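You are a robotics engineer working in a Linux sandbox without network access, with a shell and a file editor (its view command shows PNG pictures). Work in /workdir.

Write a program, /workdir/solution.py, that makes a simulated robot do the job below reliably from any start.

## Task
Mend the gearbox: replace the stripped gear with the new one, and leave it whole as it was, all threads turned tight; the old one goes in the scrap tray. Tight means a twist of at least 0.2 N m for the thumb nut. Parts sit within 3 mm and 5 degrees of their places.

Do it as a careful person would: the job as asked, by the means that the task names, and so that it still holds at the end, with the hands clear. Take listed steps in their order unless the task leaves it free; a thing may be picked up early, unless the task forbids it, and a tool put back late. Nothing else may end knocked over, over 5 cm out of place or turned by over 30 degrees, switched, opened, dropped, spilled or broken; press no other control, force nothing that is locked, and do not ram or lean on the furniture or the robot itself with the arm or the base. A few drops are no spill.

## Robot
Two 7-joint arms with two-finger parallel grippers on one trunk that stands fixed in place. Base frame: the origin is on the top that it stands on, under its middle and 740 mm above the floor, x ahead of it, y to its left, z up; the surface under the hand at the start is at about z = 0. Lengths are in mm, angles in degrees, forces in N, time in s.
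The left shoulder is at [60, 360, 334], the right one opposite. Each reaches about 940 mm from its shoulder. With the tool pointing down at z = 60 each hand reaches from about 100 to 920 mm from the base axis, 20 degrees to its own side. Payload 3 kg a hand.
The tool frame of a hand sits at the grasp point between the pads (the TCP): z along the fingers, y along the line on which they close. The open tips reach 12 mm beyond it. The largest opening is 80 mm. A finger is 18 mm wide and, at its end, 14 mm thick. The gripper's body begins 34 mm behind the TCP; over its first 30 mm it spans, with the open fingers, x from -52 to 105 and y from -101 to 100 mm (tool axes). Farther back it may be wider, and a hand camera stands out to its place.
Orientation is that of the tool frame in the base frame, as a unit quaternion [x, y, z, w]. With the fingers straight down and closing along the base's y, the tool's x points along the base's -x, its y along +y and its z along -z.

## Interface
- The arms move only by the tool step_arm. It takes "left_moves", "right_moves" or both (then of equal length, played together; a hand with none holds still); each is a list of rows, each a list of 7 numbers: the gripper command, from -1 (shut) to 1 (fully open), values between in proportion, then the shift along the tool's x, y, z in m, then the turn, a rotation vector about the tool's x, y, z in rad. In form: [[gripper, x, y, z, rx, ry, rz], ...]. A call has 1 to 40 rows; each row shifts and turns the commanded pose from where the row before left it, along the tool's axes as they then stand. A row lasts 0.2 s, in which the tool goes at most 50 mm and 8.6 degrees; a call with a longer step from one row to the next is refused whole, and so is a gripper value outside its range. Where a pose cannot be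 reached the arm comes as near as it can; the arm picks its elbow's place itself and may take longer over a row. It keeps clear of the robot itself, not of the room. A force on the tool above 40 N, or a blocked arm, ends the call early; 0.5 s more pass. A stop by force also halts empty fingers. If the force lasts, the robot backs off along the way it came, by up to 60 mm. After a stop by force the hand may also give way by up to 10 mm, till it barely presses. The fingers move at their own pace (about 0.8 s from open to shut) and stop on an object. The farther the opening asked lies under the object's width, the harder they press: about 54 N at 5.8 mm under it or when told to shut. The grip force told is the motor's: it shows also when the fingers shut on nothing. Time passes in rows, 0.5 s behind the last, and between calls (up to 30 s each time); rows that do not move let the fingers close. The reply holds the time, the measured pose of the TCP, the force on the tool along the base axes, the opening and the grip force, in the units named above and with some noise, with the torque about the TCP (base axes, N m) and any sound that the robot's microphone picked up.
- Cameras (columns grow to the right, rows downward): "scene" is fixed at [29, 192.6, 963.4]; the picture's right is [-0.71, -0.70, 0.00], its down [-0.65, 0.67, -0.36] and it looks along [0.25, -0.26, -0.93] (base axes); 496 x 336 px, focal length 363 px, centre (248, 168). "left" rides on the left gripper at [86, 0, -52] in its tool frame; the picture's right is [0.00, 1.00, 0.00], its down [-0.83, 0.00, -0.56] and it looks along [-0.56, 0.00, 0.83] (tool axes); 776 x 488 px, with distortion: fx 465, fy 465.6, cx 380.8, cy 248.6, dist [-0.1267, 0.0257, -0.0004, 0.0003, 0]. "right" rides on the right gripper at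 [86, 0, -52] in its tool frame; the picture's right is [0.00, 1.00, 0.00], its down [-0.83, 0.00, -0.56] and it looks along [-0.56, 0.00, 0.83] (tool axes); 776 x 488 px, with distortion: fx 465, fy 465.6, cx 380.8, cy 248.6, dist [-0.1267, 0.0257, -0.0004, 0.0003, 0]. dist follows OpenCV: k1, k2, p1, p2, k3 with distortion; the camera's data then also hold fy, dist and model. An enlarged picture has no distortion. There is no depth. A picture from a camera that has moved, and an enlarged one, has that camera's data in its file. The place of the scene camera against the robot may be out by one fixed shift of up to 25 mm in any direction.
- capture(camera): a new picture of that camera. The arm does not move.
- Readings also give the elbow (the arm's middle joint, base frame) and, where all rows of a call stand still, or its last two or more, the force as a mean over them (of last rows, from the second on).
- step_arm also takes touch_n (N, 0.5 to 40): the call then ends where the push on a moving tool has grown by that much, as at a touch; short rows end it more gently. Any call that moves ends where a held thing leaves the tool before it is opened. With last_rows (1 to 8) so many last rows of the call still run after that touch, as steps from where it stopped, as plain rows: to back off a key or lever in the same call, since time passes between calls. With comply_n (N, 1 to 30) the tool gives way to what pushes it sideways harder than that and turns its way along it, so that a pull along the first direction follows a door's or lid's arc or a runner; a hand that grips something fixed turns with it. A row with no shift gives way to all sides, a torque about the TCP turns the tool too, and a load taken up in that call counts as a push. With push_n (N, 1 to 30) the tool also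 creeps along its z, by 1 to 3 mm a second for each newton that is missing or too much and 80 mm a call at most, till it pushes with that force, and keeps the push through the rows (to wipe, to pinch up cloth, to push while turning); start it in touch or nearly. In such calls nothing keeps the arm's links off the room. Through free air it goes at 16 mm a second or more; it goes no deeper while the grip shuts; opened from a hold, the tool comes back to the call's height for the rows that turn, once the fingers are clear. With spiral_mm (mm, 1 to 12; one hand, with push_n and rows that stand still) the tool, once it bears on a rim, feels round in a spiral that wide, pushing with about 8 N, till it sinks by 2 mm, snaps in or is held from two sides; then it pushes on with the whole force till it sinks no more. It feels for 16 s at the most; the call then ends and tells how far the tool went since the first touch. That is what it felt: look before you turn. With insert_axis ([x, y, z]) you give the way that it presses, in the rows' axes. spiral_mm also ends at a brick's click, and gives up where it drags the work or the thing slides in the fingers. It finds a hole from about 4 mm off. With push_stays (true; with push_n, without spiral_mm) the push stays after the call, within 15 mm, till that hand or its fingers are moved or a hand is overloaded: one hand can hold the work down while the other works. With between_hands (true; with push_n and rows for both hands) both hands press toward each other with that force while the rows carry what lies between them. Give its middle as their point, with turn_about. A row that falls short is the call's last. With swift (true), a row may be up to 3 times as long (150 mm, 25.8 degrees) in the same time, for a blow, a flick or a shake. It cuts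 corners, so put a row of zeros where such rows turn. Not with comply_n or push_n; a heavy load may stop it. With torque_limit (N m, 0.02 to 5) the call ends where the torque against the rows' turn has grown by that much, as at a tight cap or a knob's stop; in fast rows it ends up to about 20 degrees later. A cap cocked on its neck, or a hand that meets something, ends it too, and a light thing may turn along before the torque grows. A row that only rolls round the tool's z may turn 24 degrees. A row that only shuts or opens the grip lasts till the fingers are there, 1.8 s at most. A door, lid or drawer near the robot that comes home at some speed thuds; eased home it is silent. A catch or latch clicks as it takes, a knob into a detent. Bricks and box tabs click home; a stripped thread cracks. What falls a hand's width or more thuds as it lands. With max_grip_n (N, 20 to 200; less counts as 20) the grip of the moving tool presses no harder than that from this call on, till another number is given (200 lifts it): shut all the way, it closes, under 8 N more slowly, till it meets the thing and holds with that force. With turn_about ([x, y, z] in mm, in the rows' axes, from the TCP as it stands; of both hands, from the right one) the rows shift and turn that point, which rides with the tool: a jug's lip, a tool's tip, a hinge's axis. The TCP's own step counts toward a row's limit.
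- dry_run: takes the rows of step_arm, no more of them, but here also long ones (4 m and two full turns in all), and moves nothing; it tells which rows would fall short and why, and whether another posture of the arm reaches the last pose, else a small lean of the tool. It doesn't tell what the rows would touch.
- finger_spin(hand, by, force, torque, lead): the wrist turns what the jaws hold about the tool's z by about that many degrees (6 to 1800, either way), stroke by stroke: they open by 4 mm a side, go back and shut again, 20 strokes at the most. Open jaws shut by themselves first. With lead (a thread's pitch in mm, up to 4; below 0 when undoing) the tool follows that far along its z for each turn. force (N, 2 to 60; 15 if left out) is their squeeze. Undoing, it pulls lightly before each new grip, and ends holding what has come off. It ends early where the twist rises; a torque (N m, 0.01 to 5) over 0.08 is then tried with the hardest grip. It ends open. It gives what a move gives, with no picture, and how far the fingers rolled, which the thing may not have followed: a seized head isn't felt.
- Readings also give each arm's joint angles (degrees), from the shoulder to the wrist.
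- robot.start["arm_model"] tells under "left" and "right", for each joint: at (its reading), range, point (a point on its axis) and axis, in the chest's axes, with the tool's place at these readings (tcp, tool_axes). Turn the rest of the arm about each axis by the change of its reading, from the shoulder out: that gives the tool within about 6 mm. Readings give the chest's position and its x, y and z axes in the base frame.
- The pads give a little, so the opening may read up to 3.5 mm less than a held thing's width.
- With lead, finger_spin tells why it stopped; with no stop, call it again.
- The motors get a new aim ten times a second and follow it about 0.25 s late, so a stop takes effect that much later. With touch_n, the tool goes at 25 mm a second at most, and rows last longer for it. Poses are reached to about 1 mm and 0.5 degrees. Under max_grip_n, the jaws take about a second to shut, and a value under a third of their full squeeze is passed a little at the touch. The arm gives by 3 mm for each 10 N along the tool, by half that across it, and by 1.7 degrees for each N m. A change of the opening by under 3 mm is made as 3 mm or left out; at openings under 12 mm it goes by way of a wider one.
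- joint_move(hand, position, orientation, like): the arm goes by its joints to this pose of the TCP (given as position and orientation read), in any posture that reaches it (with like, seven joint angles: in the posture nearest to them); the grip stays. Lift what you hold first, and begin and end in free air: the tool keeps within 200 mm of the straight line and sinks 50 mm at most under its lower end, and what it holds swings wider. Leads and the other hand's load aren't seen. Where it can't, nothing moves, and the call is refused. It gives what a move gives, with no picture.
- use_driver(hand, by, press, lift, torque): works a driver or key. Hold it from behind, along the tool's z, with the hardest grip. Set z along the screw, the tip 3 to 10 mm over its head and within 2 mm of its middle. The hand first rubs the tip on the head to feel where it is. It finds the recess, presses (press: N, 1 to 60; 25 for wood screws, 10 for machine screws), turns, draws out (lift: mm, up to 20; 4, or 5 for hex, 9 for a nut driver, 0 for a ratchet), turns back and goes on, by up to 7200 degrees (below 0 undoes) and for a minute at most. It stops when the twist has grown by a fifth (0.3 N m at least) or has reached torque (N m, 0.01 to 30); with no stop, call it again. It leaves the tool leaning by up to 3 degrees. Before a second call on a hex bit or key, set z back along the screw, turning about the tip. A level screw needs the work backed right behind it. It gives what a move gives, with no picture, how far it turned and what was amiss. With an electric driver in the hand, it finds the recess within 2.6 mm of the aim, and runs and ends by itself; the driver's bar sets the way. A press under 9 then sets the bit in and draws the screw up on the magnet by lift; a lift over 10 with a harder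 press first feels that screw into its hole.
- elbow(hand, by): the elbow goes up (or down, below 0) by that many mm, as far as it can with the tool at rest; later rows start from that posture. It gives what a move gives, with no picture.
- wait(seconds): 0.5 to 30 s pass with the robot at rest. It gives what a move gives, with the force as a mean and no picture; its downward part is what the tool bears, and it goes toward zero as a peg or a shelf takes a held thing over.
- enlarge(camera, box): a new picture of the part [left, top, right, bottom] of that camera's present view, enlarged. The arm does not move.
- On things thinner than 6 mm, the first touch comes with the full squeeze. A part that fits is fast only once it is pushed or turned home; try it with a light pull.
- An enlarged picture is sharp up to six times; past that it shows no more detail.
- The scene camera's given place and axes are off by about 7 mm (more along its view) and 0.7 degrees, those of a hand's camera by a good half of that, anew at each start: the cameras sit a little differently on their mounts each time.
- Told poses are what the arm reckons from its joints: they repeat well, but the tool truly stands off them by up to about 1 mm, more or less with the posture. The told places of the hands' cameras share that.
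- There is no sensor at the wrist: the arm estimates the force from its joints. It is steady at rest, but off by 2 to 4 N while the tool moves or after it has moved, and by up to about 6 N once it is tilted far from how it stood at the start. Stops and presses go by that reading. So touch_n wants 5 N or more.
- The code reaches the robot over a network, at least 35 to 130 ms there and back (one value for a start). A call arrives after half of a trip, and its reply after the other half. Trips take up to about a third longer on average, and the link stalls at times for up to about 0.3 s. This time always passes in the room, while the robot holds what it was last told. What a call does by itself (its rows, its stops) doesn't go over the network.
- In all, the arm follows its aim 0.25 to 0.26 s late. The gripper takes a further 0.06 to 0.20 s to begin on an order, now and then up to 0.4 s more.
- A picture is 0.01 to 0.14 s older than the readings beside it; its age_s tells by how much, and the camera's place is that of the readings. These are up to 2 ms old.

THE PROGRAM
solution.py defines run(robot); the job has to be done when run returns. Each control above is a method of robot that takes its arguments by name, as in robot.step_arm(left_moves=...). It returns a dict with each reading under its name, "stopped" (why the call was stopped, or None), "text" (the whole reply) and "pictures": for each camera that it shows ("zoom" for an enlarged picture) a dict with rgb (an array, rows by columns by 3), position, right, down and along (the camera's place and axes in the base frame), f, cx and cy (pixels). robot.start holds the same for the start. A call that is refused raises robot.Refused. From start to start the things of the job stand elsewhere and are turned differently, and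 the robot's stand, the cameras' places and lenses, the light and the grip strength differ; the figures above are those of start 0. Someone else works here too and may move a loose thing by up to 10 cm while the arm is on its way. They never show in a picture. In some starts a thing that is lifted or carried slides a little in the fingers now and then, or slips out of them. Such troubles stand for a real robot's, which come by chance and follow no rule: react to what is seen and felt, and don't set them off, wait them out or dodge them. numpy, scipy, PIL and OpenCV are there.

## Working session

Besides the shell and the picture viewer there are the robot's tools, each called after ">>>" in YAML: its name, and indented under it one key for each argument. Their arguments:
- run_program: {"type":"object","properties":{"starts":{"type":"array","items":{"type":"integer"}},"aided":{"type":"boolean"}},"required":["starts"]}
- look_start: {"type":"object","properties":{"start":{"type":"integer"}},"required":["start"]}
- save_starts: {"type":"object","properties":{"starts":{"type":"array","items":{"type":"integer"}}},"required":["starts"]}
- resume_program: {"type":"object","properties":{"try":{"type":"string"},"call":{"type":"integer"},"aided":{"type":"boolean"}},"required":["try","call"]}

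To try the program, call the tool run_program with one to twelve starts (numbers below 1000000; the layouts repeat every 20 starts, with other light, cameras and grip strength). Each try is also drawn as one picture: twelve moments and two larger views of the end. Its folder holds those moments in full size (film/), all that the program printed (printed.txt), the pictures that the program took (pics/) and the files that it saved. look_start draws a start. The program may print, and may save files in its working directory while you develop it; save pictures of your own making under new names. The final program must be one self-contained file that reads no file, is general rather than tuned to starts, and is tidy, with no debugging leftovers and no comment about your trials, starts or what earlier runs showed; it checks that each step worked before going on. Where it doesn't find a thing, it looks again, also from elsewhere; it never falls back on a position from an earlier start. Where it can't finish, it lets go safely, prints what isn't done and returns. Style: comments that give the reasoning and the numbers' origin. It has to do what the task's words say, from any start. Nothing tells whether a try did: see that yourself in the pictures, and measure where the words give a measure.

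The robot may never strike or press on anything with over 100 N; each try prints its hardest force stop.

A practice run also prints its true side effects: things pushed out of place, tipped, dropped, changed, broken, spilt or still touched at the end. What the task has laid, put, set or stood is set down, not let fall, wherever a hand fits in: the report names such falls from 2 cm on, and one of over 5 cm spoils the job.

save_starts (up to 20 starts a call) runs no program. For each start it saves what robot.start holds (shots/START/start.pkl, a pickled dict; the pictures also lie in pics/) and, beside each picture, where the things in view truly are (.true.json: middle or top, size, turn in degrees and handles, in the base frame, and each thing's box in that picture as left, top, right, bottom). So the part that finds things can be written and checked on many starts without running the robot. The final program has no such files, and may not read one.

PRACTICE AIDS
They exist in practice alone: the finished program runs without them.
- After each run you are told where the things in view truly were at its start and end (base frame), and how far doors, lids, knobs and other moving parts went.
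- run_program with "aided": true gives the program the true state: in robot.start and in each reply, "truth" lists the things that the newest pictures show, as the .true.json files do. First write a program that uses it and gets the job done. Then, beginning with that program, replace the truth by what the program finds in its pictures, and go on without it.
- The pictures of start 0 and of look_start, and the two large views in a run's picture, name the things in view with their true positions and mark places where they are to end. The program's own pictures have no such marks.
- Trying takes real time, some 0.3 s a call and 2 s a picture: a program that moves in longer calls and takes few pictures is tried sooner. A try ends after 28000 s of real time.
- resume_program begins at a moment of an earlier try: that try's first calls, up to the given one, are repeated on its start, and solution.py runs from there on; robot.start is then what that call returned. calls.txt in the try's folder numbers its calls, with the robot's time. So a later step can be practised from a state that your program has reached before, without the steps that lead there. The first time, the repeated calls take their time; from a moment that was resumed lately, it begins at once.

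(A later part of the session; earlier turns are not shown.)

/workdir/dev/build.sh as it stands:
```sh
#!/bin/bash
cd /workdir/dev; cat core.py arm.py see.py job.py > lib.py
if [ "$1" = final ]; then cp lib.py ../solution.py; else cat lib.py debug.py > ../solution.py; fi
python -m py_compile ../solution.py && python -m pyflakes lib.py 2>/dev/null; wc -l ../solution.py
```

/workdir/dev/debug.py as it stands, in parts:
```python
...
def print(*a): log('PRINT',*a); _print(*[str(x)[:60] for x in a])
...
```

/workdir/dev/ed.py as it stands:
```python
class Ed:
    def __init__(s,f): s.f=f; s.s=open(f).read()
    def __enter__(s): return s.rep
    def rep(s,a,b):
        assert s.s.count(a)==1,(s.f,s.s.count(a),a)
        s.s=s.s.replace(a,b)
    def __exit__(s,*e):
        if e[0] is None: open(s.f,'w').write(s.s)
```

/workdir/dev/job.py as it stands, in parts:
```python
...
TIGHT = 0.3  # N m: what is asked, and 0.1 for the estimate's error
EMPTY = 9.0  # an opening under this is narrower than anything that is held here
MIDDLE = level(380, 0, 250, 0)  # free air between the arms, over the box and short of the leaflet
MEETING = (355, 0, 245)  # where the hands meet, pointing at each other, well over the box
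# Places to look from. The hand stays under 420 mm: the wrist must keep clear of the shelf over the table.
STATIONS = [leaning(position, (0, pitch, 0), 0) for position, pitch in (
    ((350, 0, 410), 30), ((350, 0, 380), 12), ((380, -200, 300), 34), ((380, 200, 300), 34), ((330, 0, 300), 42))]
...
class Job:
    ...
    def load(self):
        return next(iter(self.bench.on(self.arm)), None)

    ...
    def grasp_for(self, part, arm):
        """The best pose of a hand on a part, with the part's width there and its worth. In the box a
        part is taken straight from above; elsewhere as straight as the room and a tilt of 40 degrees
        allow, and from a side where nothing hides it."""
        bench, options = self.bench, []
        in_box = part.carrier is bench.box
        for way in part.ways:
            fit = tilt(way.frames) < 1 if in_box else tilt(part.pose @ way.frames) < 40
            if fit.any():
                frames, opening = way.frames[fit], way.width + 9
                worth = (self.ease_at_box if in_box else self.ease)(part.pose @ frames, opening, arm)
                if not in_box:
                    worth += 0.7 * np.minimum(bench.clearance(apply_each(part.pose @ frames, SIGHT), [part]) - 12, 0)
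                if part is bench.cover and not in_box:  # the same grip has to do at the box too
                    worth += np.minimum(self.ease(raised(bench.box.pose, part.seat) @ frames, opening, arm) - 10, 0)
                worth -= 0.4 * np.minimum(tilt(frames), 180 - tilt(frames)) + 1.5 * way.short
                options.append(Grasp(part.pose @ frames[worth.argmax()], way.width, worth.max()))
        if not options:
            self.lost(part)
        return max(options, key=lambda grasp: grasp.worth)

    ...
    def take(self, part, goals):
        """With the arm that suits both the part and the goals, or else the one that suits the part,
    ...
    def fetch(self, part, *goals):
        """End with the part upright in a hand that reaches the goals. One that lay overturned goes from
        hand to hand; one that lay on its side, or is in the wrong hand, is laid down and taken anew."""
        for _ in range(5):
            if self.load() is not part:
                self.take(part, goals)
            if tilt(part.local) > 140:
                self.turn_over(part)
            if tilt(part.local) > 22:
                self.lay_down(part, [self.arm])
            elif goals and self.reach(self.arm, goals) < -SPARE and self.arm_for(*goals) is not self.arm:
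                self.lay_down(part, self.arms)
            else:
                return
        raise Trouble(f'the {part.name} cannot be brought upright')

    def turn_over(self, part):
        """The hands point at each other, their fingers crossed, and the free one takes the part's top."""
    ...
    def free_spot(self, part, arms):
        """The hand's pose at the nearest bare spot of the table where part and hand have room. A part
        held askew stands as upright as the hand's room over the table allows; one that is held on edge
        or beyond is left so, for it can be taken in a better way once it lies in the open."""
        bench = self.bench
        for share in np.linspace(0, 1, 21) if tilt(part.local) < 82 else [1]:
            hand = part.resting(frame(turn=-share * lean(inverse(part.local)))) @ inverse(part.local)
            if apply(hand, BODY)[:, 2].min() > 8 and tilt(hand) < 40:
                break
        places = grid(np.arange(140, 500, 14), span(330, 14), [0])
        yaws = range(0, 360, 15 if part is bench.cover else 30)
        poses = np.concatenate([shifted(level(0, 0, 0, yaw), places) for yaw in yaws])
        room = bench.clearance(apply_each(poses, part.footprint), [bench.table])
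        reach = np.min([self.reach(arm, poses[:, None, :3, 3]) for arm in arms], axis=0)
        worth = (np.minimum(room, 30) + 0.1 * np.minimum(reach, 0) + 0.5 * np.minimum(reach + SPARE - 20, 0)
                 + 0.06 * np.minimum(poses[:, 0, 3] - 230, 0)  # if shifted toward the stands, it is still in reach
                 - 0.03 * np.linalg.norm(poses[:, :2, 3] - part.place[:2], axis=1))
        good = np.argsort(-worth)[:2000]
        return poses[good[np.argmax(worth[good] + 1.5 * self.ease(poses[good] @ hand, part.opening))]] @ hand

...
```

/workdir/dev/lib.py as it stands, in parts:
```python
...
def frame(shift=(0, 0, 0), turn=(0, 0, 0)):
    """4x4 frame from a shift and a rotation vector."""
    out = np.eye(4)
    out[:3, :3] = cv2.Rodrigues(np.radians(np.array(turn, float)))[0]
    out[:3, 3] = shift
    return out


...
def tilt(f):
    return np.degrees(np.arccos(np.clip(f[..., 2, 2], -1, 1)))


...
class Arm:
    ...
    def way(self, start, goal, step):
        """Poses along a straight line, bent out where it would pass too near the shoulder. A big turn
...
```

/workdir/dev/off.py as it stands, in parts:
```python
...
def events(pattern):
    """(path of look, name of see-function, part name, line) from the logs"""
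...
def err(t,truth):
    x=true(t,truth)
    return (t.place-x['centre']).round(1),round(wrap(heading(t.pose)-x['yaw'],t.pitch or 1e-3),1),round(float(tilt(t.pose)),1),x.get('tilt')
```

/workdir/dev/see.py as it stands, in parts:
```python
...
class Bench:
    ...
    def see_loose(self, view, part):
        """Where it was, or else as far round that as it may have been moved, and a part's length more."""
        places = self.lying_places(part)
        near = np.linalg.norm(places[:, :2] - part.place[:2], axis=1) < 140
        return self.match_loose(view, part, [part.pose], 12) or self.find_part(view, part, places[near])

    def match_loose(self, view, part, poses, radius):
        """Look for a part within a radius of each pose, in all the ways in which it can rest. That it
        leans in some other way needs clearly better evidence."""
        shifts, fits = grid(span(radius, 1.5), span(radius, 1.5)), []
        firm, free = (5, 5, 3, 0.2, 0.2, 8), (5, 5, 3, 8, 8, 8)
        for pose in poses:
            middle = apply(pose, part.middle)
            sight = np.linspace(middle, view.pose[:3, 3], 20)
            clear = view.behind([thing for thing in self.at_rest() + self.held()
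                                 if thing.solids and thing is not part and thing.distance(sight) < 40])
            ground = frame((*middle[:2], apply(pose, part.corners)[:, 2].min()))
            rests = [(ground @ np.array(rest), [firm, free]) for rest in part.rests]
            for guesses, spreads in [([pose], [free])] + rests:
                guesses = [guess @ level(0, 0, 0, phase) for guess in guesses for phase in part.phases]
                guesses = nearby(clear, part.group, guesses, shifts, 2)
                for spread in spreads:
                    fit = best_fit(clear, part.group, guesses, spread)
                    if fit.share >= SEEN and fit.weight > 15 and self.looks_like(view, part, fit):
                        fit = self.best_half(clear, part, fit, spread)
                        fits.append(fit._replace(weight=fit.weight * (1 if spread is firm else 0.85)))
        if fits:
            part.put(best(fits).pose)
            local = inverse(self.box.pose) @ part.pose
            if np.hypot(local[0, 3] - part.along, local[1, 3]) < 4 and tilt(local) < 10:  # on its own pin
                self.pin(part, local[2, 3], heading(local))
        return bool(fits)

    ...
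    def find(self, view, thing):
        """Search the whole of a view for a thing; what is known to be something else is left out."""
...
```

```bash
cd /workdir/dev; cat > /tmp/e100.py <<'EOF'
from ed import Ed
with Ed('job.py') as rep:
    rep("""                worth -= 0.4 * np.minimum(tilt(frames), 180 - tilt(frames)) + 1.5 * way.short
""","""                askew = tilt(frames)
                worth -= 0.4 * np.minimum(askew, 180 - askew) + 1.5 * way.short
                worth -= 30 * ((askew > RIGHTABLE) & (askew < OVERTURNED))
""")
    rep("""        allow, and from a side where nothing hides it.\"\"\"""","""        allow, and from a side where nothing hides it. A grip that cannot bring it upright comes last.\"\"\"""")
    rep("""EMPTY = 9.0  # an opening under this is narrower than anything that is held here
""","""EMPTY = 9.0  # an opening under this is narrower than anything that is held here
# Tilts of a part in the hand, which may lean by 40 degrees. Up to the first, it can be set down so that it
# falls on its foot; beyond the second, the other hand can take its top.
RIGHTABLE, OVERTURNED = 82, 140
""")
    rep("""        hand to hand; one that lay on its side, or is in the wrong hand, is laid down and taken anew.\"\"\"
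        for _ in range(5):
            if self.load() is not part:
                self.take(part, goals)
            if tilt(part.local) > 140:
                self.turn_over(part)
""","""        hand to hand. One that is still askew then, or in the wrong hand, is laid down and taken anew.\"\"\"
        for _ in range(5):
            if self.load() is not part:
                self.take(part, goals)
                if tilt(part.local) > OVERTURNED:
                    self.turn_over(part)
""")
    rep("if tilt(part.local) < 82 else [1]:","if tilt(part.local) < RIGHTABLE else [1]:")
with Ed('see.py') as rep:
    rep("""            for guesses, spreads in [([pose], [free])] + rests:
""","""            flipped = [pose @ frame((0, 0, 8), (0, 180, 0))] * (len(part.phases) > 1)  # a wheel fits either way up
            for guesses, spreads in [([pose] + flipped, [free])] + rests:
""")
EOF
PYTHONPATH=. python /tmp/e100.py; ./build.sh; cat t62.py; cat off.py; grep -n -E "PRINT|new gear" ../runs/040_start6/log.txt | cut -c1-200 | head -40
```

```text
1719 ../solution.py
from off import *
import time,random,os
from multiprocessing import Pool
cv2.setNumThreads(1)
ev=[e for p in ('034_*','036_*','037_*') for e in events(p) if e[1] in('see_loose','find') and e[2] in('blue gear','new gear','stripped gear')]
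ev=[e for e in ev if not ('037_start10' in e[0] and 'False' in e[3])]
random.seed(1); random.shuffle(ev); ev=ev[:170]
def f(e):
    b,v,arm,tr=load(e[0]); p=[t for t in b.parts if t.name==e[2]][0]
    t=time.time(); r=b.see_loose(v,p) if e[1]=='see_loose' else b.find(v,p)
    was='True' in e[3]
    if not r: return (e[0][14:],e[1],e[2],'MISS' if was else 'miss',time.time()-t)
    if true(p,tr) is None: return (e[0][14:],e[1],e[2],'NOTRUTH',p.place,time.time()-t)
    d,y,tl,tt=err(p,tr)
    bad=np.abs(d).max()>(3 if e[1]=='see_loose' else 8) or abs(tl-(tt or 0))>5
    return (e[0][14:],e[1],e[2],'BAD' if bad else 'ok',d,y,tl,tt,e[3][e[3].find('err'):][:50],time.time()-t)
with Pool(2) as P: R=P.map(f,ev)
print(len(R),sum(r[3]=='ok' for r in R),np.mean([r[-1] for r in R]))
for r in R:
    if r[3] not in('ok','miss'): print(*r[:-1])
"""offline: rebuild a Bench and View from a saved look"""
import sys,pickle,glob,cv2,numpy as np
sys.path.insert(0,'/workdir/dev')
import lib
from lib import *
np.set_printoptions(suppress=True,precision=2,linewidth=200)
class FakeArm(Arm):
    def __init__(s,d):
        s.side=d['side']; s.sign=1 if s.side=='left' else -1; s.shoulder=np.array([60.,360*s.sign]); s.pose=d['pose']; s.mount=d['mount']; s.width=d['width']; s.calibrated=d['calibrated']
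def load(path):
    d=pickle.load(open(path+'.pkl','rb')); pic=dict(d['pic']); pic['rgb']=cv2.imread(path+'.png')[:,:,::-1]
    arm=FakeArm(d); v=View(pic); v.hand,v.pose=arm.pose,arm.pose@arm.mount
    v=v.without([apply(arm.pose,finger(arm.width,s)) for s in(-1,1)],3 if arm.calibrated else 40)
    b=Bench()
    st=d['state']
    for t,(n,c,l) in zip(b.things[:4]+b.parts,st[:4]+st[-8:]):
        t.carrier={'box':b.box,'hand':arm,None:None}[c]; t.local=l
    return b,v,arm,d['truth']
def looks(pattern):
    for f in sorted(glob.glob(f'/workdir/runs/{pattern}/v*.pkl')): yield f[:-4]
def state(path): return pickle.load(open(path+'.pkl','rb'))
NAME={'gearbox':'gearbox base','cover':'clear cover','scrap tray':'scrap','leaflet':'gearbox leaflet'}
def true(t,truth,near=None):
    c=[x for x in truth if x['name']==NAME.get(t.name,t.name)]
    if not c: return None
    p=t.pose[:3,3] if near is None else near
    return min(c,key=lambda x:np.linalg.norm(p-x.get('centre',x.get('top'))))
def draw(v,group,pose,im=None,col=(0,255,0),k=1):
    im=cv2.resize(v.rgb[:,:,::-1],None,fx=k,fy=k,interpolation=cv2.INTER_CUBIC) if im is None else im
    r=edges_in_view(v,group,pose)
    for u in v.pixels(apply(pose,r[:,:3])): cv2.circle(im,tuple(np.rint((u+.5)*k-.5).astype(int)),1 if k>1 else 0,col,-1)
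    return im

import re
def events(pattern):
    """(path of look, name of see-function, part name, line) from the logs"""
    for f in sorted(glob.glob(f'/workdir/runs/{pattern}/log.txt')):
        n=None
        for l in open(f):
            m=re.search(r'LOOK (\d+)',l)
            if m: n=int(m[1])
            m=re.search(r'\]   (see_\w+|find) (.+?) (True|False)',l)
            if m: yield f[:-7]+f'v{n:03}',m[1],m[2],l.strip()
def err(t,truth):
    x=true(t,truth)
    return (t.place-x['centre']).round(1),round(wrap(heading(t.pose)-x['yaw'],t.pitch or 1e-3),1),round(float(tilt(t.pose)),1),x.get('tilt')
1:[0 0s] PLAN {('blue gear', 1), ('new gear', 0)}
44:[26 58s] SEARCH scrap tray gear board leaflet new gear
50:[28 67s]   find new gear True at [ 348. -357.   24.] err [-0.2 -0.7 -0.4] yaw -0.2 tilt 0.0/0   19.0s [0.8,0.8,0.8,0.49,0.79,0.39,0.43,0.39,0.45,0.45,0.41,0.45,0.49,0.37,0.39,0.37,0.41,0.52,0.37,0.
403:[278 610s] REFIT new gear
417:[286 635s]   see_loose new gear True at [ 348. -355.   25.] err [0.5 0.9 0.5] yaw 0.1 tilt 0.1/0   4.4s [0.83,0.82,0.83,0.25,0.28,0.23,0.23,0.19,0.19,0.18,0.23,0.27,0.23,0.16,0.2,0.17,0.19]
421:[288 644s] PICK_UP new gear
424:[290 647s] SLIDE_ON new gear
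427:[292 653s] PRINT DROP new gear [179. -98. 119.]
429:[293 654s] PRINT the new gear slipped out of the fingers
433:[295 657s] REFIT new gear
434:[295 657s] SEARCH new gear
437:[297 661s]   find new gear True at [ 188. -118.   52.] err [ -1.6  -1.8 -27.3] yaw 2.2 tilt 180.0/0   21.9s [0.46,0.52,0.52,0.43,0.43,0.45,0.47,0.4,0.43,0.38,0.4,0.4,0.38,0.37,0.34,0.75,0.72,0.43,
443:[299 690s]   see_loose new gear True at [ 190. -115.   57.] err [  0.2   0.8 -21.6] yaw 2.1 tilt 180.0/0   4.6s [0.77,0.19,0.22,0.23,0.25,0.2,0.25,0.2,0.19,0.27,0.25,0.18,0.23,0.2,0.21,0.76,0.77]
447:[301 696s]   see_loose new gear True at [ 190. -115.   57.] err [  0.2   1.  -21.7] yaw -5.1 tilt 180.0/0   4.9s [0.72,0.21,0.21,0.27,0.29,0.24,0.26,0.16,0.15,0.21,0.25,0.22,0.22,0.26,0.25,0.72,0.
451:[303 706s] PICK_UP new gear
454:[305 709s] TURN_OVER new gear
456:[306 709s]   see_held new gear True at [ 190. -115.   76.] err [ -0.2   0.3 -21.5] yaw 9.9 tilt 179.8/0  [   0.4    0.2   -1.   117.8 -135.9   -0.1] 0.3s [0.56]
472:[320 741s] PRINT the fingers missed the new gear
474:[320 741s] REFIT new gear
475:[320 741s] TURN_OVER new gear
477:[321 741s]   see_held new gear True at [380.   0. 235.] err [ -0.6   1.1 -21.4] yaw 9.4 tilt 179.7/0  [   0.4    0.3   -1.   117.8 -135.7   -0.3] 0.3s [0.62]
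493:[335 769s] PRINT the fingers missed the new gear
495:[335 769s] REFIT new gear
496:[335 769s] TURN_OVER new gear
498:[336 769s]   see_held new gear True at [381.  -0. 234.] err [ -0.4   0.7 -21.2] yaw 7.3 tilt 179.5/0  [   0.3    0.3   -1.1  117.9 -135.6   -0.5] 0.3s [0.62]
514:[350 798s] PRINT the fingers missed the new gear
516:[350 798s] REFIT new gear
517:[350 798s] TURN_OVER new gear
519:[351 798s]   see_held new gear True at [380.   0. 234.] err [  0.4   1.3 -22.1] yaw -6.4 tilt 179.6/0  [   0.3    0.3   -1.1  117.9 -135.6   -0.5] 0.3s [0.65]
535:[365 826s] PRINT the fingers missed the new gear
537:[365 826s] REFIT new gear
538:[365 826s] TURN_OVER new gear
540:[366 826s]   see_held new gear True at [381.   0. 234.] err [ -0.4   1.  -22.2] yaw 4.4 tilt 179.6/0  [   0.2    0.3   -1.1  117.8 -135.6   -0.5] 0.3s [0.63]
556:[380 855s] PRINT the fingers missed the new gear
558:[380 855s] REFIT new gear
559:[380 855s] TURN_OVER new gear
561:[381 855s]   see_held new gear True at [380.   0. 234.] err [ -0.4   1.  -22.3] yaw -5.1 tilt 179.6/0  [   0.3    0.3   -1.2  117.8 -135.6   -0.6] 0.2s [0.63]
577:[395 883s] PRINT the fingers missed the new gear
579:[395 883s] REFIT new gear
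580:[395 883s] TURN_OVER new gear
```

```bash
cd /workdir/dev; cat core.py
```

```text
"""Mend the gearbox: change the stripped gear for the new one, and put the old one in the scrap tray.

The thumb nuts, the clear cover and the blue gear come off and are laid on bare spots of the table. The
stripped gear goes in the tray. The new gear and the other parts go on in reverse order, and each nut is
turned until the wrist feels the twist that is asked.

Things are found by fitting the edges of simple solids to the pictures of the hands' cameras, and are
looked at again just before they are touched. Each step is checked by sight or by feel; one that went
wrong is begun again from what the cameras then show.
"""
import copy
from collections import namedtuple

import cv2
import numpy as np
from scipy.optimize import least_squares
from scipy.spatial.transform import Rotation


# ---------------------------------------------------------------- rigid frames (mm, degrees)

def frame(shift=(0, 0, 0), turn=(0, 0, 0)):
    """4x4 frame from a shift and a rotation vector."""
    out = np.eye(4)
    out[:3, :3] = cv2.Rodrigues(np.radians(np.array(turn, float)))[0]
    out[:3, 3] = shift
    return out


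def numbers(f):
    """The shift and rotation vector of a frame, as six numbers."""
    return np.r_[f[:3, 3], Rotation.from_matrix(f[:3, :3]).as_rotvec(degrees=True)]


def level(x, y, z, yaw):
    return frame((x, y, z), (0, 0, yaw))


def inverse(f):
    out = np.eye(4)
    out[:3, :3] = f[:3, :3].T
    out[:3, 3] = -f[:3, :3].T @ f[:3, 3]
    return out


def apply(f, points):
    return np.asarray(points, float) @ f[:3, :3].T + f[:3, 3]


def apply_each(frames, points):
    frames = np.asarray(frames)
    return points @ frames[:, :3, :3].transpose(0, 2, 1) + frames[:, None, :3, 3]


def raised(f, by):
    return frame((0, 0, by)) @ f


def shifted(f, shifts):
    frames = np.repeat(f[None], len(shifts), 0)
    frames[:, :shifts.shape[1], 3] += shifts
    return frames


def heading(f):
    """The turn about the vertical that is left once the tilt is taken out."""
    return np.degrees(np.arctan2(f[..., 1, 0] - f[..., 0, 1], f[..., 0, 0] + f[..., 1, 1]))


def tilt(f):
    return np.degrees(np.arccos(np.clip(f[..., 2, 2], -1, 1)))


def lean(f):
    """The least turn that tips the vertical onto a frame's z."""
    return unit(np.cross([0, 0, 1], f[:3, 2])) * tilt(f)


def leaning(position, turn, yaw):
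    return frame(position, turn) @ level(0, 0, 0, yaw)


def apart(f, g):
    """How much two frames differ, a degree counting as a millimetre."""
    return np.linalg.norm(numbers(inverse(f) @ g))


def wrap(angle, period=360.0):
    return (angle + period / 2) % period - period / 2


def grid(*axes):
    return np.stack(np.meshgrid(*axes, indexing='ij'), -1).reshape(-1, len(axes)).astype(float)


def span(radius, step):
    return step * np.arange(-int(radius / step), int(radius / step) + 1)


def unit(v):
    v = np.asarray(v, float)
    return v / np.maximum(np.linalg.norm(v, axis=-1, keepdims=True), 1e-9)


# ---------------------------------------------------------------- shapes

class Solid:
    """An upright prism with a star-shaped outline. `edges` names the edges worth looking for:
    t(op), b(ottom), v(ertical; of a round solid, its two contour lines). A `flat` one hides nothing."""

    def __init__(self, outline, z0, z1, at=(0, 0), edges='tbv', step=1.5, radius=None, flat=False):
        self.z0, self.z1, self.at, self.radius, self.flat = z0, z1, np.array(at, float), radius, flat
        self.edges, self.step = edges, step
        a = np.array(outline, float)
        self.outline = a + self.at
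        d = np.roll(a, -1, 0) - a
        out = unit(np.c_[d[:, 1], -d[:, 0], np.zeros(len(a))])
        rows = []
        for i in range(len(a)):
            n = max(1, round(np.linalg.norm(d[i]) / step))
            for s in (np.arange(n) + 0.5) / n:
                for key, z, up in (('t', z1, 1), ('b', z0, -1)):
                    if key in edges:
                        rows.append([*(self.outline[i] + s * d[i]), z, *unit(d[i]), 0, *out[i], 0, 0, up])
            if 'v' in edges and radius is None:
                rows += [[*self.outline[i], z, 0, 0, 1, *out[i], *out[i - 1]] for z in self.heights()]
        # A row: point, direction of the edge, and the normals of the two faces that meet there.
        self.rows = np.array(rows, float).reshape(-1, 12)
        dense = (a[:, None] + np.linspace(0, 1, 40)[:, None] * d[:, None]).reshape(-1, 2)
        self.reach = np.interp(np.arange(720) * np.pi / 360 - np.pi, np.arctan2(dense[:, 1], dense[:, 0]),
                               np.hypot(*dense.T), period=2 * np.pi)
        # As an obstacle it is a block, or else a full disc; `corners` lie round that, 12 mm apart or less.
        self.round, self.half = len(a) > 4, np.abs(a).max(0)
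        if self.round:
            turns = np.arange(16) * np.pi / 8
            ring = self.reach.max() * np.c_[np.cos(turns), np.sin(turns)]
        else:
            ring = np.vstack([np.linspace(p, p + q, 1 + int(np.hypot(*q) / 12), False) for p, q in zip(a, d)])
        self.corners = np.array([[*p, z] for z in (z0, z1) for p in ring + self.at])

    def distance(self, points):
        """How far each point is from it; below 0 inside."""
        p = points[:, :2] - self.at
        aside = np.hypot(*p.T) - self.reach.max() if self.round else np.abs(p) - self.half
        q = np.c_[aside, np.maximum(self.z0 - points[:, 2], points[:, 2] - self.z1)]

    def heights(self):
        n = max(1, round((self.z1 - self.z0) / self.step))
        return self.z0 + (np.arange(n) + 0.5) / n * (self.z1 - self.z0)

    def rows_from(self, eye):
        one, other = (((eye - self.rows[:, :3]) * self.rows[:, k:k + 3]).sum(1) > 0 for k in (6, 9))
        rows = self.rows[one | other]
        to_eye = eye[:2] - self.at
        if self.radius and 'v' in self.edges and np.hypot(*to_eye) > 1.5 * self.radius:
            for side in (-1, 1):
                a = np.arctan2(to_eye[1], to_eye[0]) + side * np.arccos(self.radius / np.hypot(*to_eye))
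                n = np.array([np.cos(a), np.sin(a), 0])
                rows = np.vstack([rows, [[*(self.at + self.radius * n[:2]), z, 0, 0, 1, *n, *n]
                                         for z in self.heights()]])
        return rows

    def hides(self, points, eye):
        """Which points lie behind this solid as seen from the eye."""
        p, d = points[:, :2] - self.at, eye - points
        dz = np.where(np.abs(d[:, 2]) < 1e-6, 1e-6, d[:, 2])
        ta, tb = (self.z0 - points[:, 2]) / dz, (self.z1 - points[:, 2]) / dz
        dd = (d[:, :2] ** 2).sum(1) + 1e-9
        mid = -(p * d[:, :2]).sum(1) / dd
        half = np.sqrt(np.maximum(mid ** 2 - ((p ** 2).sum(1) - self.reach.max() ** 2) / dd, 0))
        lo = np.maximum(np.maximum(np.minimum(ta, tb), mid - half), 0)
        hi = np.minimum(np.minimum(np.maximum(ta, tb), mid + half), 1)
        hidden = hi > lo + 1e-9
        if self.radius is None and hidden.any():
            k = np.flatnonzero(hidden)
            t = lo[k, None] + (hi - lo)[k, None] * np.linspace(0, 1, 14)
            q = p[k, None] + t[..., None] * d[k, None, :2]
            index = np.rint((np.arctan2(q[..., 1], q[..., 0]) + np.pi) * 360 / np.pi).astype(int) % 720
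            hidden[k] = (np.hypot(q[..., 0], q[..., 1]) < self.reach[index]).any(1)
        return hidden


def cylinder(radius, z0, z1, at=(0, 0), edges='tbv', step=1.2, flat=False):
    n = max(14, round(2 * np.pi * radius / step))
    a = np.arange(n) * 2 * np.pi / n
    corner = radius / np.cos(np.pi / n)  # so that the sides' middles lie on the circle
    return Solid(corner * np.c_[np.cos(a), np.sin(a)], z0, z1, at, edges, max(step, 2 * np.pi * radius / n),
                 radius, flat)


def block(length, width, z0, z1, at=(0, 0), edges='tbv', step=2.0, flat=False):
    corners = np.array([[1, -1], [1, 1], [-1, 1], [-1, -1]]) * [length / 2, width / 2]
    return Solid(corners, z0, z1, at, edges, step, None, flat)


# ---------------------------------------------------------------- pictures

class View:
    """A picture, its lens, and `pose`: the camera's frame (right, down, along) in the base frame."""

    def __init__(self, picture):
        self.rgb = np.ascontiguousarray(picture['rgb'][..., :3])
        self.size = self.rgb.shape[1::-1]
        self.focal = np.array([picture['f'], picture.get('fy', picture['f'])], float)
        self.centre = np.array([picture['cx'], picture['cy']], float)
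        self.dist = np.array(picture.get('dist', np.zeros(5)), float)
        self.told = np.eye(4)
        axes = np.array([picture['right'], picture['down'], picture['along']], float).T
        self.told[:3, :3] = Rotation.from_matrix(axes).as_matrix()
        self.told[:3, 3] = picture['position']
        self.pose = self.told
        self.blind = np.zeros(self.rgb.shape[:2], bool)
        self.screens = []  # (solids, frame in the camera) of what stands in the way
        self._maps = {}
        # Colour gradients (x, y) per pixel. The square root evens out edges in shade and in light.
        image = cv2.GaussianBlur(np.sqrt(self.rgb.astype(np.float32) + 6) * 16, (0, 0), 0.8)
        self.slopes = [cv2.Sobel(image, cv2.CV_32F, 1 - k, k, ksize=3, scale=1 / 8) for k in (0, 1)]

    def lens(self, p):
        """Pixels of points given in the camera's frame."""
        z = np.maximum(p[..., 2], 1.0)
        x, y = np.clip(p[..., 0] / z, -1.6, 1.6), np.clip(p[..., 1] / z, -1.6, 1.6)
        k1, k2, p1, p2, k3 = self.dist
        r = x * x + y * y
        scale = 1 + r * (k1 + r * (k2 + r * k3))
        return np.stack([x * scale + 2 * p1 * x * y + p2 * (r + 2 * x * x),
                         y * scale + p1 * (r + 2 * y * y) + 2 * p2 * x * y], -1) * self.focal + self.centre

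    def pixels(self, points):
        return self.lens(apply(inverse(self.pose), points))

    def shows(self, uv, margin=3):
        u, v = np.rint(uv[..., 0]).astype(int), np.rint(uv[..., 1]).astype(int)
        inside = (u >= margin) & (v >= margin) & (u < self.size[0] - margin) & (v < self.size[1] - margin)
        return inside & ~self.blind[np.clip(v, 0, self.size[1] - 1), np.clip(u, 0, self.size[0] - 1)]

    def without(self, bodies, margin=3):
        """This view, blind where these convex bodies (each given by its corners) are."""
        cover = self.blind.astype(np.uint8)
        for corners in bodies:
            hull = cv2.convexHull(np.rint(self.pixels(corners)).astype(np.int32))
            cv2.fillConvexPoly(cover, hull, 1)
            cv2.polylines(cover, [hull], True, 1, 2 * margin + 1)
        view = copy.copy(self)
        view.blind = cover > 0
        return view

    def behind(self, things):
        """This view, with these things hiding whatever lies behind them."""
        view = copy.copy(self)
        view.screens = [(thing.bulk, inverse(self.pose) @ thing.pose) for thing in things]
        return view

    def in_frame(self, f):
        """This view, with places reckoned in that frame instead of the base's."""
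        view = copy.copy(self)
        view.pose = inverse(f) @ self.pose
        return view

    def scale(self, points):
        """Pixels to a millimetre at these points."""
        return self.focal[0] / np.maximum(apply(inverse(self.pose), points)[..., 2], 60)

    def sample(self, points):
        uv = np.clip(np.rint(self.pixels(points)).astype(int), 0, np.array(self.size) - 1)
        return self.rgb[uv[..., 1], uv[..., 0]]

    def around(self, points):
        """Points on a ring round each point, 19 mm off it in the picture: clear of a nut or a handle."""
        turns = np.arange(20) * np.pi / 10
        return points[..., None, :] + 19 * np.c_[np.cos(turns), np.sin(turns)] @ self.pose[:3, :2].T

    def dark_at(self, points):
        """Black plastic has at most 0.7 of the brightness of what is round it, even in glare."""
        return self.sample(points).max(-1) < 0.75 * np.median(self.sample(self.around(points)).max(-1), axis=-1)

    def colours(self, points):
        """The shares of red, green and blue at each point."""
        rgb = self.sample(points) + 10.0
        return rgb / rgb.sum(1, keepdims=True)

    def yellowness(self, points):
        """The lesser of the red and green shares, less the blue share."""
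        colours = self.colours(points)
        return colours[:, :2].min(1) - colours[:, 2]

    def edge_strength(self, uv, normal):
        """How much of an edge across `normal` there is at uv (N x K x 2)."""
        uv = uv.astype(np.float32)
        gx, gy = (cv2.remap(g, uv[..., 0], uv[..., 1], cv2.INTER_CUBIC) for g in self.slopes)
        nx, ny = normal[:, 0, None, None], normal[:, 1, None, None]
        return np.linalg.norm(gx * nx + gy * ny, axis=-1) - np.linalg.norm(gy * nx - gx * ny, axis=-1)

    def edge_maps(self, slack):
        """For eight directions: near 1 within `slack` px of an edge across that direction. The local
        mean is taken off, or any busy patch (the leaflet, say) would look like everything."""
        if slack not in self._maps:
            gx, gy = self.slopes
            xx, yy, xy = (gx * gx).sum(-1), (gy * gy).sum(-1), (gx * gy).sum(-1)
            disc = cv2.getStructuringElement(cv2.MORPH_ELLIPSE, (2 * slack + 1,) * 2)
            maps = []
            for a in np.arange(8) * np.pi / 8:
                across = np.maximum(xx * np.cos(a) ** 2 + yy * np.sin(a) ** 2 + xy * np.sin(2 * a), 0)
                g = np.maximum(np.sqrt(across) - 1.5 * np.sqrt(np.maximum(xx + yy - across, 0)) - 0.5, 0)
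                g = cv2.GaussianBlur(cv2.dilate((g / (g + 4)).astype(np.float32), disc), (0, 0), 0.3 + slack / 2)
                maps.append(g - 0.7 * cv2.blur(g, (25 + 6 * slack,) * 2))
            self._maps[slack] = np.array(maps)
        return self._maps[slack]


def likeness(view, rows, frames, slack):
    """Mean edge evidence for the same edge samples at each of many frames (in the camera)."""
    maps, scores = view.edge_maps(slack), []
    frames, rows = np.array(frames, np.float32), rows.astype(np.float32)
    for part in np.array_split(frames, 1 + len(frames) * len(rows) // 150000):
        turn = part[:, :3, :3].transpose(0, 2, 1)
        p = rows[:, :3] @ turn + part[:, None, :3, 3]
        t = rows[:, 3:6] @ turn
        along = t[..., :2] * p[..., 2:] - p[..., :2] * t[..., 2:]
        way = np.rint(np.arctan2(along[..., 0], -along[..., 1]) * 8 / np.pi).astype(int) % 8
        uv = view.lens(p)
        u, v = (np.clip(np.rint(uv[..., k]).astype(int), 0, view.size[k] - 1) for k in (0, 1))
        scores.append((maps[way, v, u] * view.shows(uv)).mean(1))
    return np.concatenate(scores)


def edges_in_view(view, group, pose):
    """The edge samples of a group at this pose that the view shows, in the group's frame."""
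    placed = [(solids, inverse(view.pose) @ pose @ f) for solids, f in group]
    rows, lifted = [], []
    for (solids, f), (_, in_camera) in zip(group, placed):
        own = np.vstack([s.rows_from(inverse(in_camera)[:3, 3]) for s in solids])
        points = apply(in_camera, own[:, :3] + 0.3 * own[:, 6:9])
        points -= 0.5 * unit(points)
        shown = view.shows(view.lens(points)) & (points[:, 2] > 20)
        rows.append(np.c_[apply(f, own[shown, :3]), own[shown, 3:6] @ f[:3, :3].T])
        lifted.append(points[shown])  # just off the surface, so that a solid does not hide its own edges
    rows, lifted = np.vstack(rows), np.vstack(lifted)
    free = np.ones(len(rows), bool)
    for solids, f in placed + view.screens:
        back = inverse(f)
        points = apply(back, lifted)
        for solid in solids:
            if not solid.flat:
                free &= ~solid.hides(points, back[:3, 3])
    return rows[free]


def project_edges(view, rows, f):
    uv = view.lens(apply(f, rows[:, :3]))
    along = unit(view.lens(apply(f, rows[:, :3] + 0.1 * rows[:, 3:6])) - uv)
    return uv, np.c_[along[:, 1], -along[:, 0]]


def nearest_edges(view, uv, normal, reach):
    """Offset (px, along the normal) and strength of the likeliest edge within reach of each sample."""
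    if not len(uv):
        return np.zeros(0), np.zeros(0)
    steps = np.arange(-np.ceil(reach) - 0.5, np.ceil(reach) + 0.75, 0.5)
    g = view.edge_strength(uv[:, None] + steps[:, None] * normal[:, None], normal)
    peak = (g[:, 1:-1] >= g[:, :-2]) & (g[:, 1:-1] > g[:, 2:]) & (g[:, 1:-1] > 0)
    worth = np.where(peak, np.sqrt(np.abs(g[:, 1:-1])) * np.exp(-0.7 * (steps[1:-1] / reach) ** 2), 0)
    i, k = np.arange(len(uv)), worth.argmax(1) + 1
    a, b, c = g[i, k - 1], g[i, k], g[i, k + 1]
    offset = steps[k] + 0.25 * np.clip((a - c) / np.minimum(a - 2 * b + c, -1e-6), -1, 1)
    return offset, np.where(worth.max(1) > 0, b, 0)


# `share` of the visible edge samples found their match. `weight` ranks rival fits: the matches beyond
# the two in five that a wrong fit gets by chance, so that a shape which explains more edges wins.
# `least` is the part of that weight which lies across the worst direction.
Fit = namedtuple('Fit', 'weight least share pose')
NO_FIT = Fit(-np.inf, -np.inf, 0.0, None)


def best(fits):
    return max(fits, key=lambda fit: fit.weight, default=NO_FIT)


def refine(view, group, pose, spread, reaches=(6, 4, 3, 2, 1.5)):
    """Move a group (a list of solids, each with its frame) until its edges lie on the picture's.

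    `spread` says how far the pose may be off: along x, y and z, then about them."""
    camera, spread, x = inverse(view.pose), np.array(spread, float), np.zeros(6)

    def moved(y):
        return frame(pose[:3, 3] + y[:3], y[3:]) @ frame(-pose[:3, 3]) @ pose

    def matches(reach):
        rows = edges_in_view(view, group, moved(x))
        uv, normal = project_edges(view, rows, camera @ moved(x))
        return rows[:, :3], uv, normal, *nearest_edges(view, uv, normal, reach)

    for reach in reaches:
        points, uv, normal, offset, strength = matches(reach)
        slope = np.array([((view.lens(apply(camera @ moved(x + 0.01 * e), points)) - uv) * normal).sum(1) / 0.01
                          for e in np.eye(6)]).T
        step = np.zeros(6)
        for _ in range(6):
            weight = (strength / (strength + 4)) ** 2 / (1 + ((slope @ step - offset) / (0.35 * reach)) ** 2)
            step = np.linalg.solve(slope.T @ (slope * weight[:, None]) + np.diag(spread ** -2),
                                   slope.T @ (weight * offset) - x / spread ** 2)
        x = x + step
    close = max(1.0, 0.3 * view.scale(moved(x)[:3, 3]))  # 1 px or 0.3 mm
    *_, normal, offset, strength = matches(1.5 * close)
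    matched, count = (np.abs(offset) < close) & (strength > 1.5), len(offset) + 10
    least = np.linalg.eigvalsh(normal.T * (matched - 0.4) @ normal)[0]
    return Fit(matched.sum() - 0.4 * count, least, matched.sum() / count, moved(x))


def best_fit(view, group, poses, spread):
    return best(refine(view, group, pose, spread) for pose in poses)


def thinned(rows, count):
    return rows[np.linspace(0, len(rows) - 1, min(count, len(rows))).astype(int)]


def sweep(view, outlines, attitudes, places, step, count, facing=0.0):
    """The likeliest few poses of some solids among all these attitudes and places (a `step` apart).
    The cosine between their axis and the line of sight has to be `facing` at least."""
    places = places[view.shows(view.pixels(places))]
    if not len(places):
        return []
    camera, rows = inverse(view.pose), np.vstack([thinned(outline.rows, 32) for outline in outlines])
    slack = int(np.clip(round(0.6 * step * np.median(view.scale(places))), 1, 6))
    scores = np.array([likeness(view, rows, camera @ shifted(attitude, places), slack) for attitude in attitudes])
    scores *= np.abs(np.array(attitudes)[:, :3, 2] @ unit(places - view.pose[:3, 3]).T) >= facing
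    found = []
    while len(found) < count and scores.max() > 0:
        a, p = np.unravel_index(scores.argmax(), scores.shape)
        found.append(frame(places[p]) @ attitudes[a])
        scores[:, np.linalg.norm(places - places[p], axis=1) < 20] = 0
    return found


def nearby(view, group, guesses, shifts, count=1):
    """The likeliest few of the guesses, each at the best of the shifts."""
    camera, found = inverse(view.pose), []
    slack = int(np.clip(round(1.1 * view.scale(guesses[0][:3, 3])), 1, 4))  # 1.1 mm
    for guess in guesses:
        rows = edges_in_view(view, group, guess)
        if len(rows) >= 20:
            poses = shifted(guess, shifts)
            scores = likeness(view, thinned(rows, 160), camera @ poses, slack)
            found.append((scores.max(), poses[scores.argmax()]))
    return [pose for _, pose in sorted(found, key=lambda f: -f[0])[:count]]
```

```bash
cd /workdir/dev; cat > t70.py <<'EOF'
from off import *
ev=[e for e in events('040_start6') if e[2]=='new gear' and e[1] in ('find','see_loose')]
for e in ev:
    b,v,arm,tr=load(e[0]); p=b.new
    r=b.see_loose(v,p) if e[1]=='see_loose' else b.find(v,p)
    print(e[0][-4:],e[1],r,err(p,tr) if r else '')
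EOF
python t70.py; time timeout 560 python t62.py
```

```text
v010 find True (array([ 0.2, -5.1, -6.3]), np.float64(-0.2), 0.0, 0)
v038 see_loose True (array([0.5, 0.9, 0.5]), np.float64(0.1), 0.1, 0)
v039 find True (array([ -1.6,  -1.8, -27.3]), np.float64(2.2), 180.0, 0)
v040 see_loose True (array([0.2, 0.8, 0.5]), np.float64(-0.5), 0.1, 0)
v041 see_loose True (array([0.3, 1.1, 0.5]), np.float64(-0.5), 0.3, 0)
v054 see_loose True (array([-0.9,  0.9,  0.9]), np.float64(0.3), 0.0, 0)
Still running in the background as job /tmp/bash_jobs.1000/24197c64b3df (pid 9836).
```

```bash
cd /workdir/dev; cat /tmp/bash_jobs.1000/24197c64b3df/stdout | tail -5; ./build.sh; (python t62.py > /tmp/t62.out 2>&1 &) ; ls ../runs | cut -d_ -f2 | sort -u | tr '\n' ' '
```

```text
036_start3/v057 see_loose stripped gear BAD [-0.4 -3.3  0.6] 0.6 0.0 0 err [-0.4 -3.3  0.6] yaw 0.6 tilt 0.0/0   1.9s [0.
037_start2/v030 see_loose stripped gear BAD [ -2.3   1.  -22. ] 4.7 180.0 0 err [-2.3  1.  -0.1] yaw -0.2 tilt 0.2/0   2.0s [0
037_start7/v044 see_loose stripped gear BAD [-5.  -0.9 -0.6] -7.3 40.4 40 err [-5.  -0.9 -0.6] yaw -7.3 tilt 40.4/40   2.2s 
036_start12/v037 find new gear MISS
037_start2/v040 find blue gear BAD [ 1.2  0.1 -9.1] 7.6 0.4 0 err [ 1.2  0.1 -9.1] yaw 7.6 tilt 0.4/0   3.7s [0.
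1719 ../solution.py
start0 start1 start10 start11 start12 start13 start14 start15 start16 start17 start18 start19 start2 start3 start4 start5 start6 start7 start8 start9 
```

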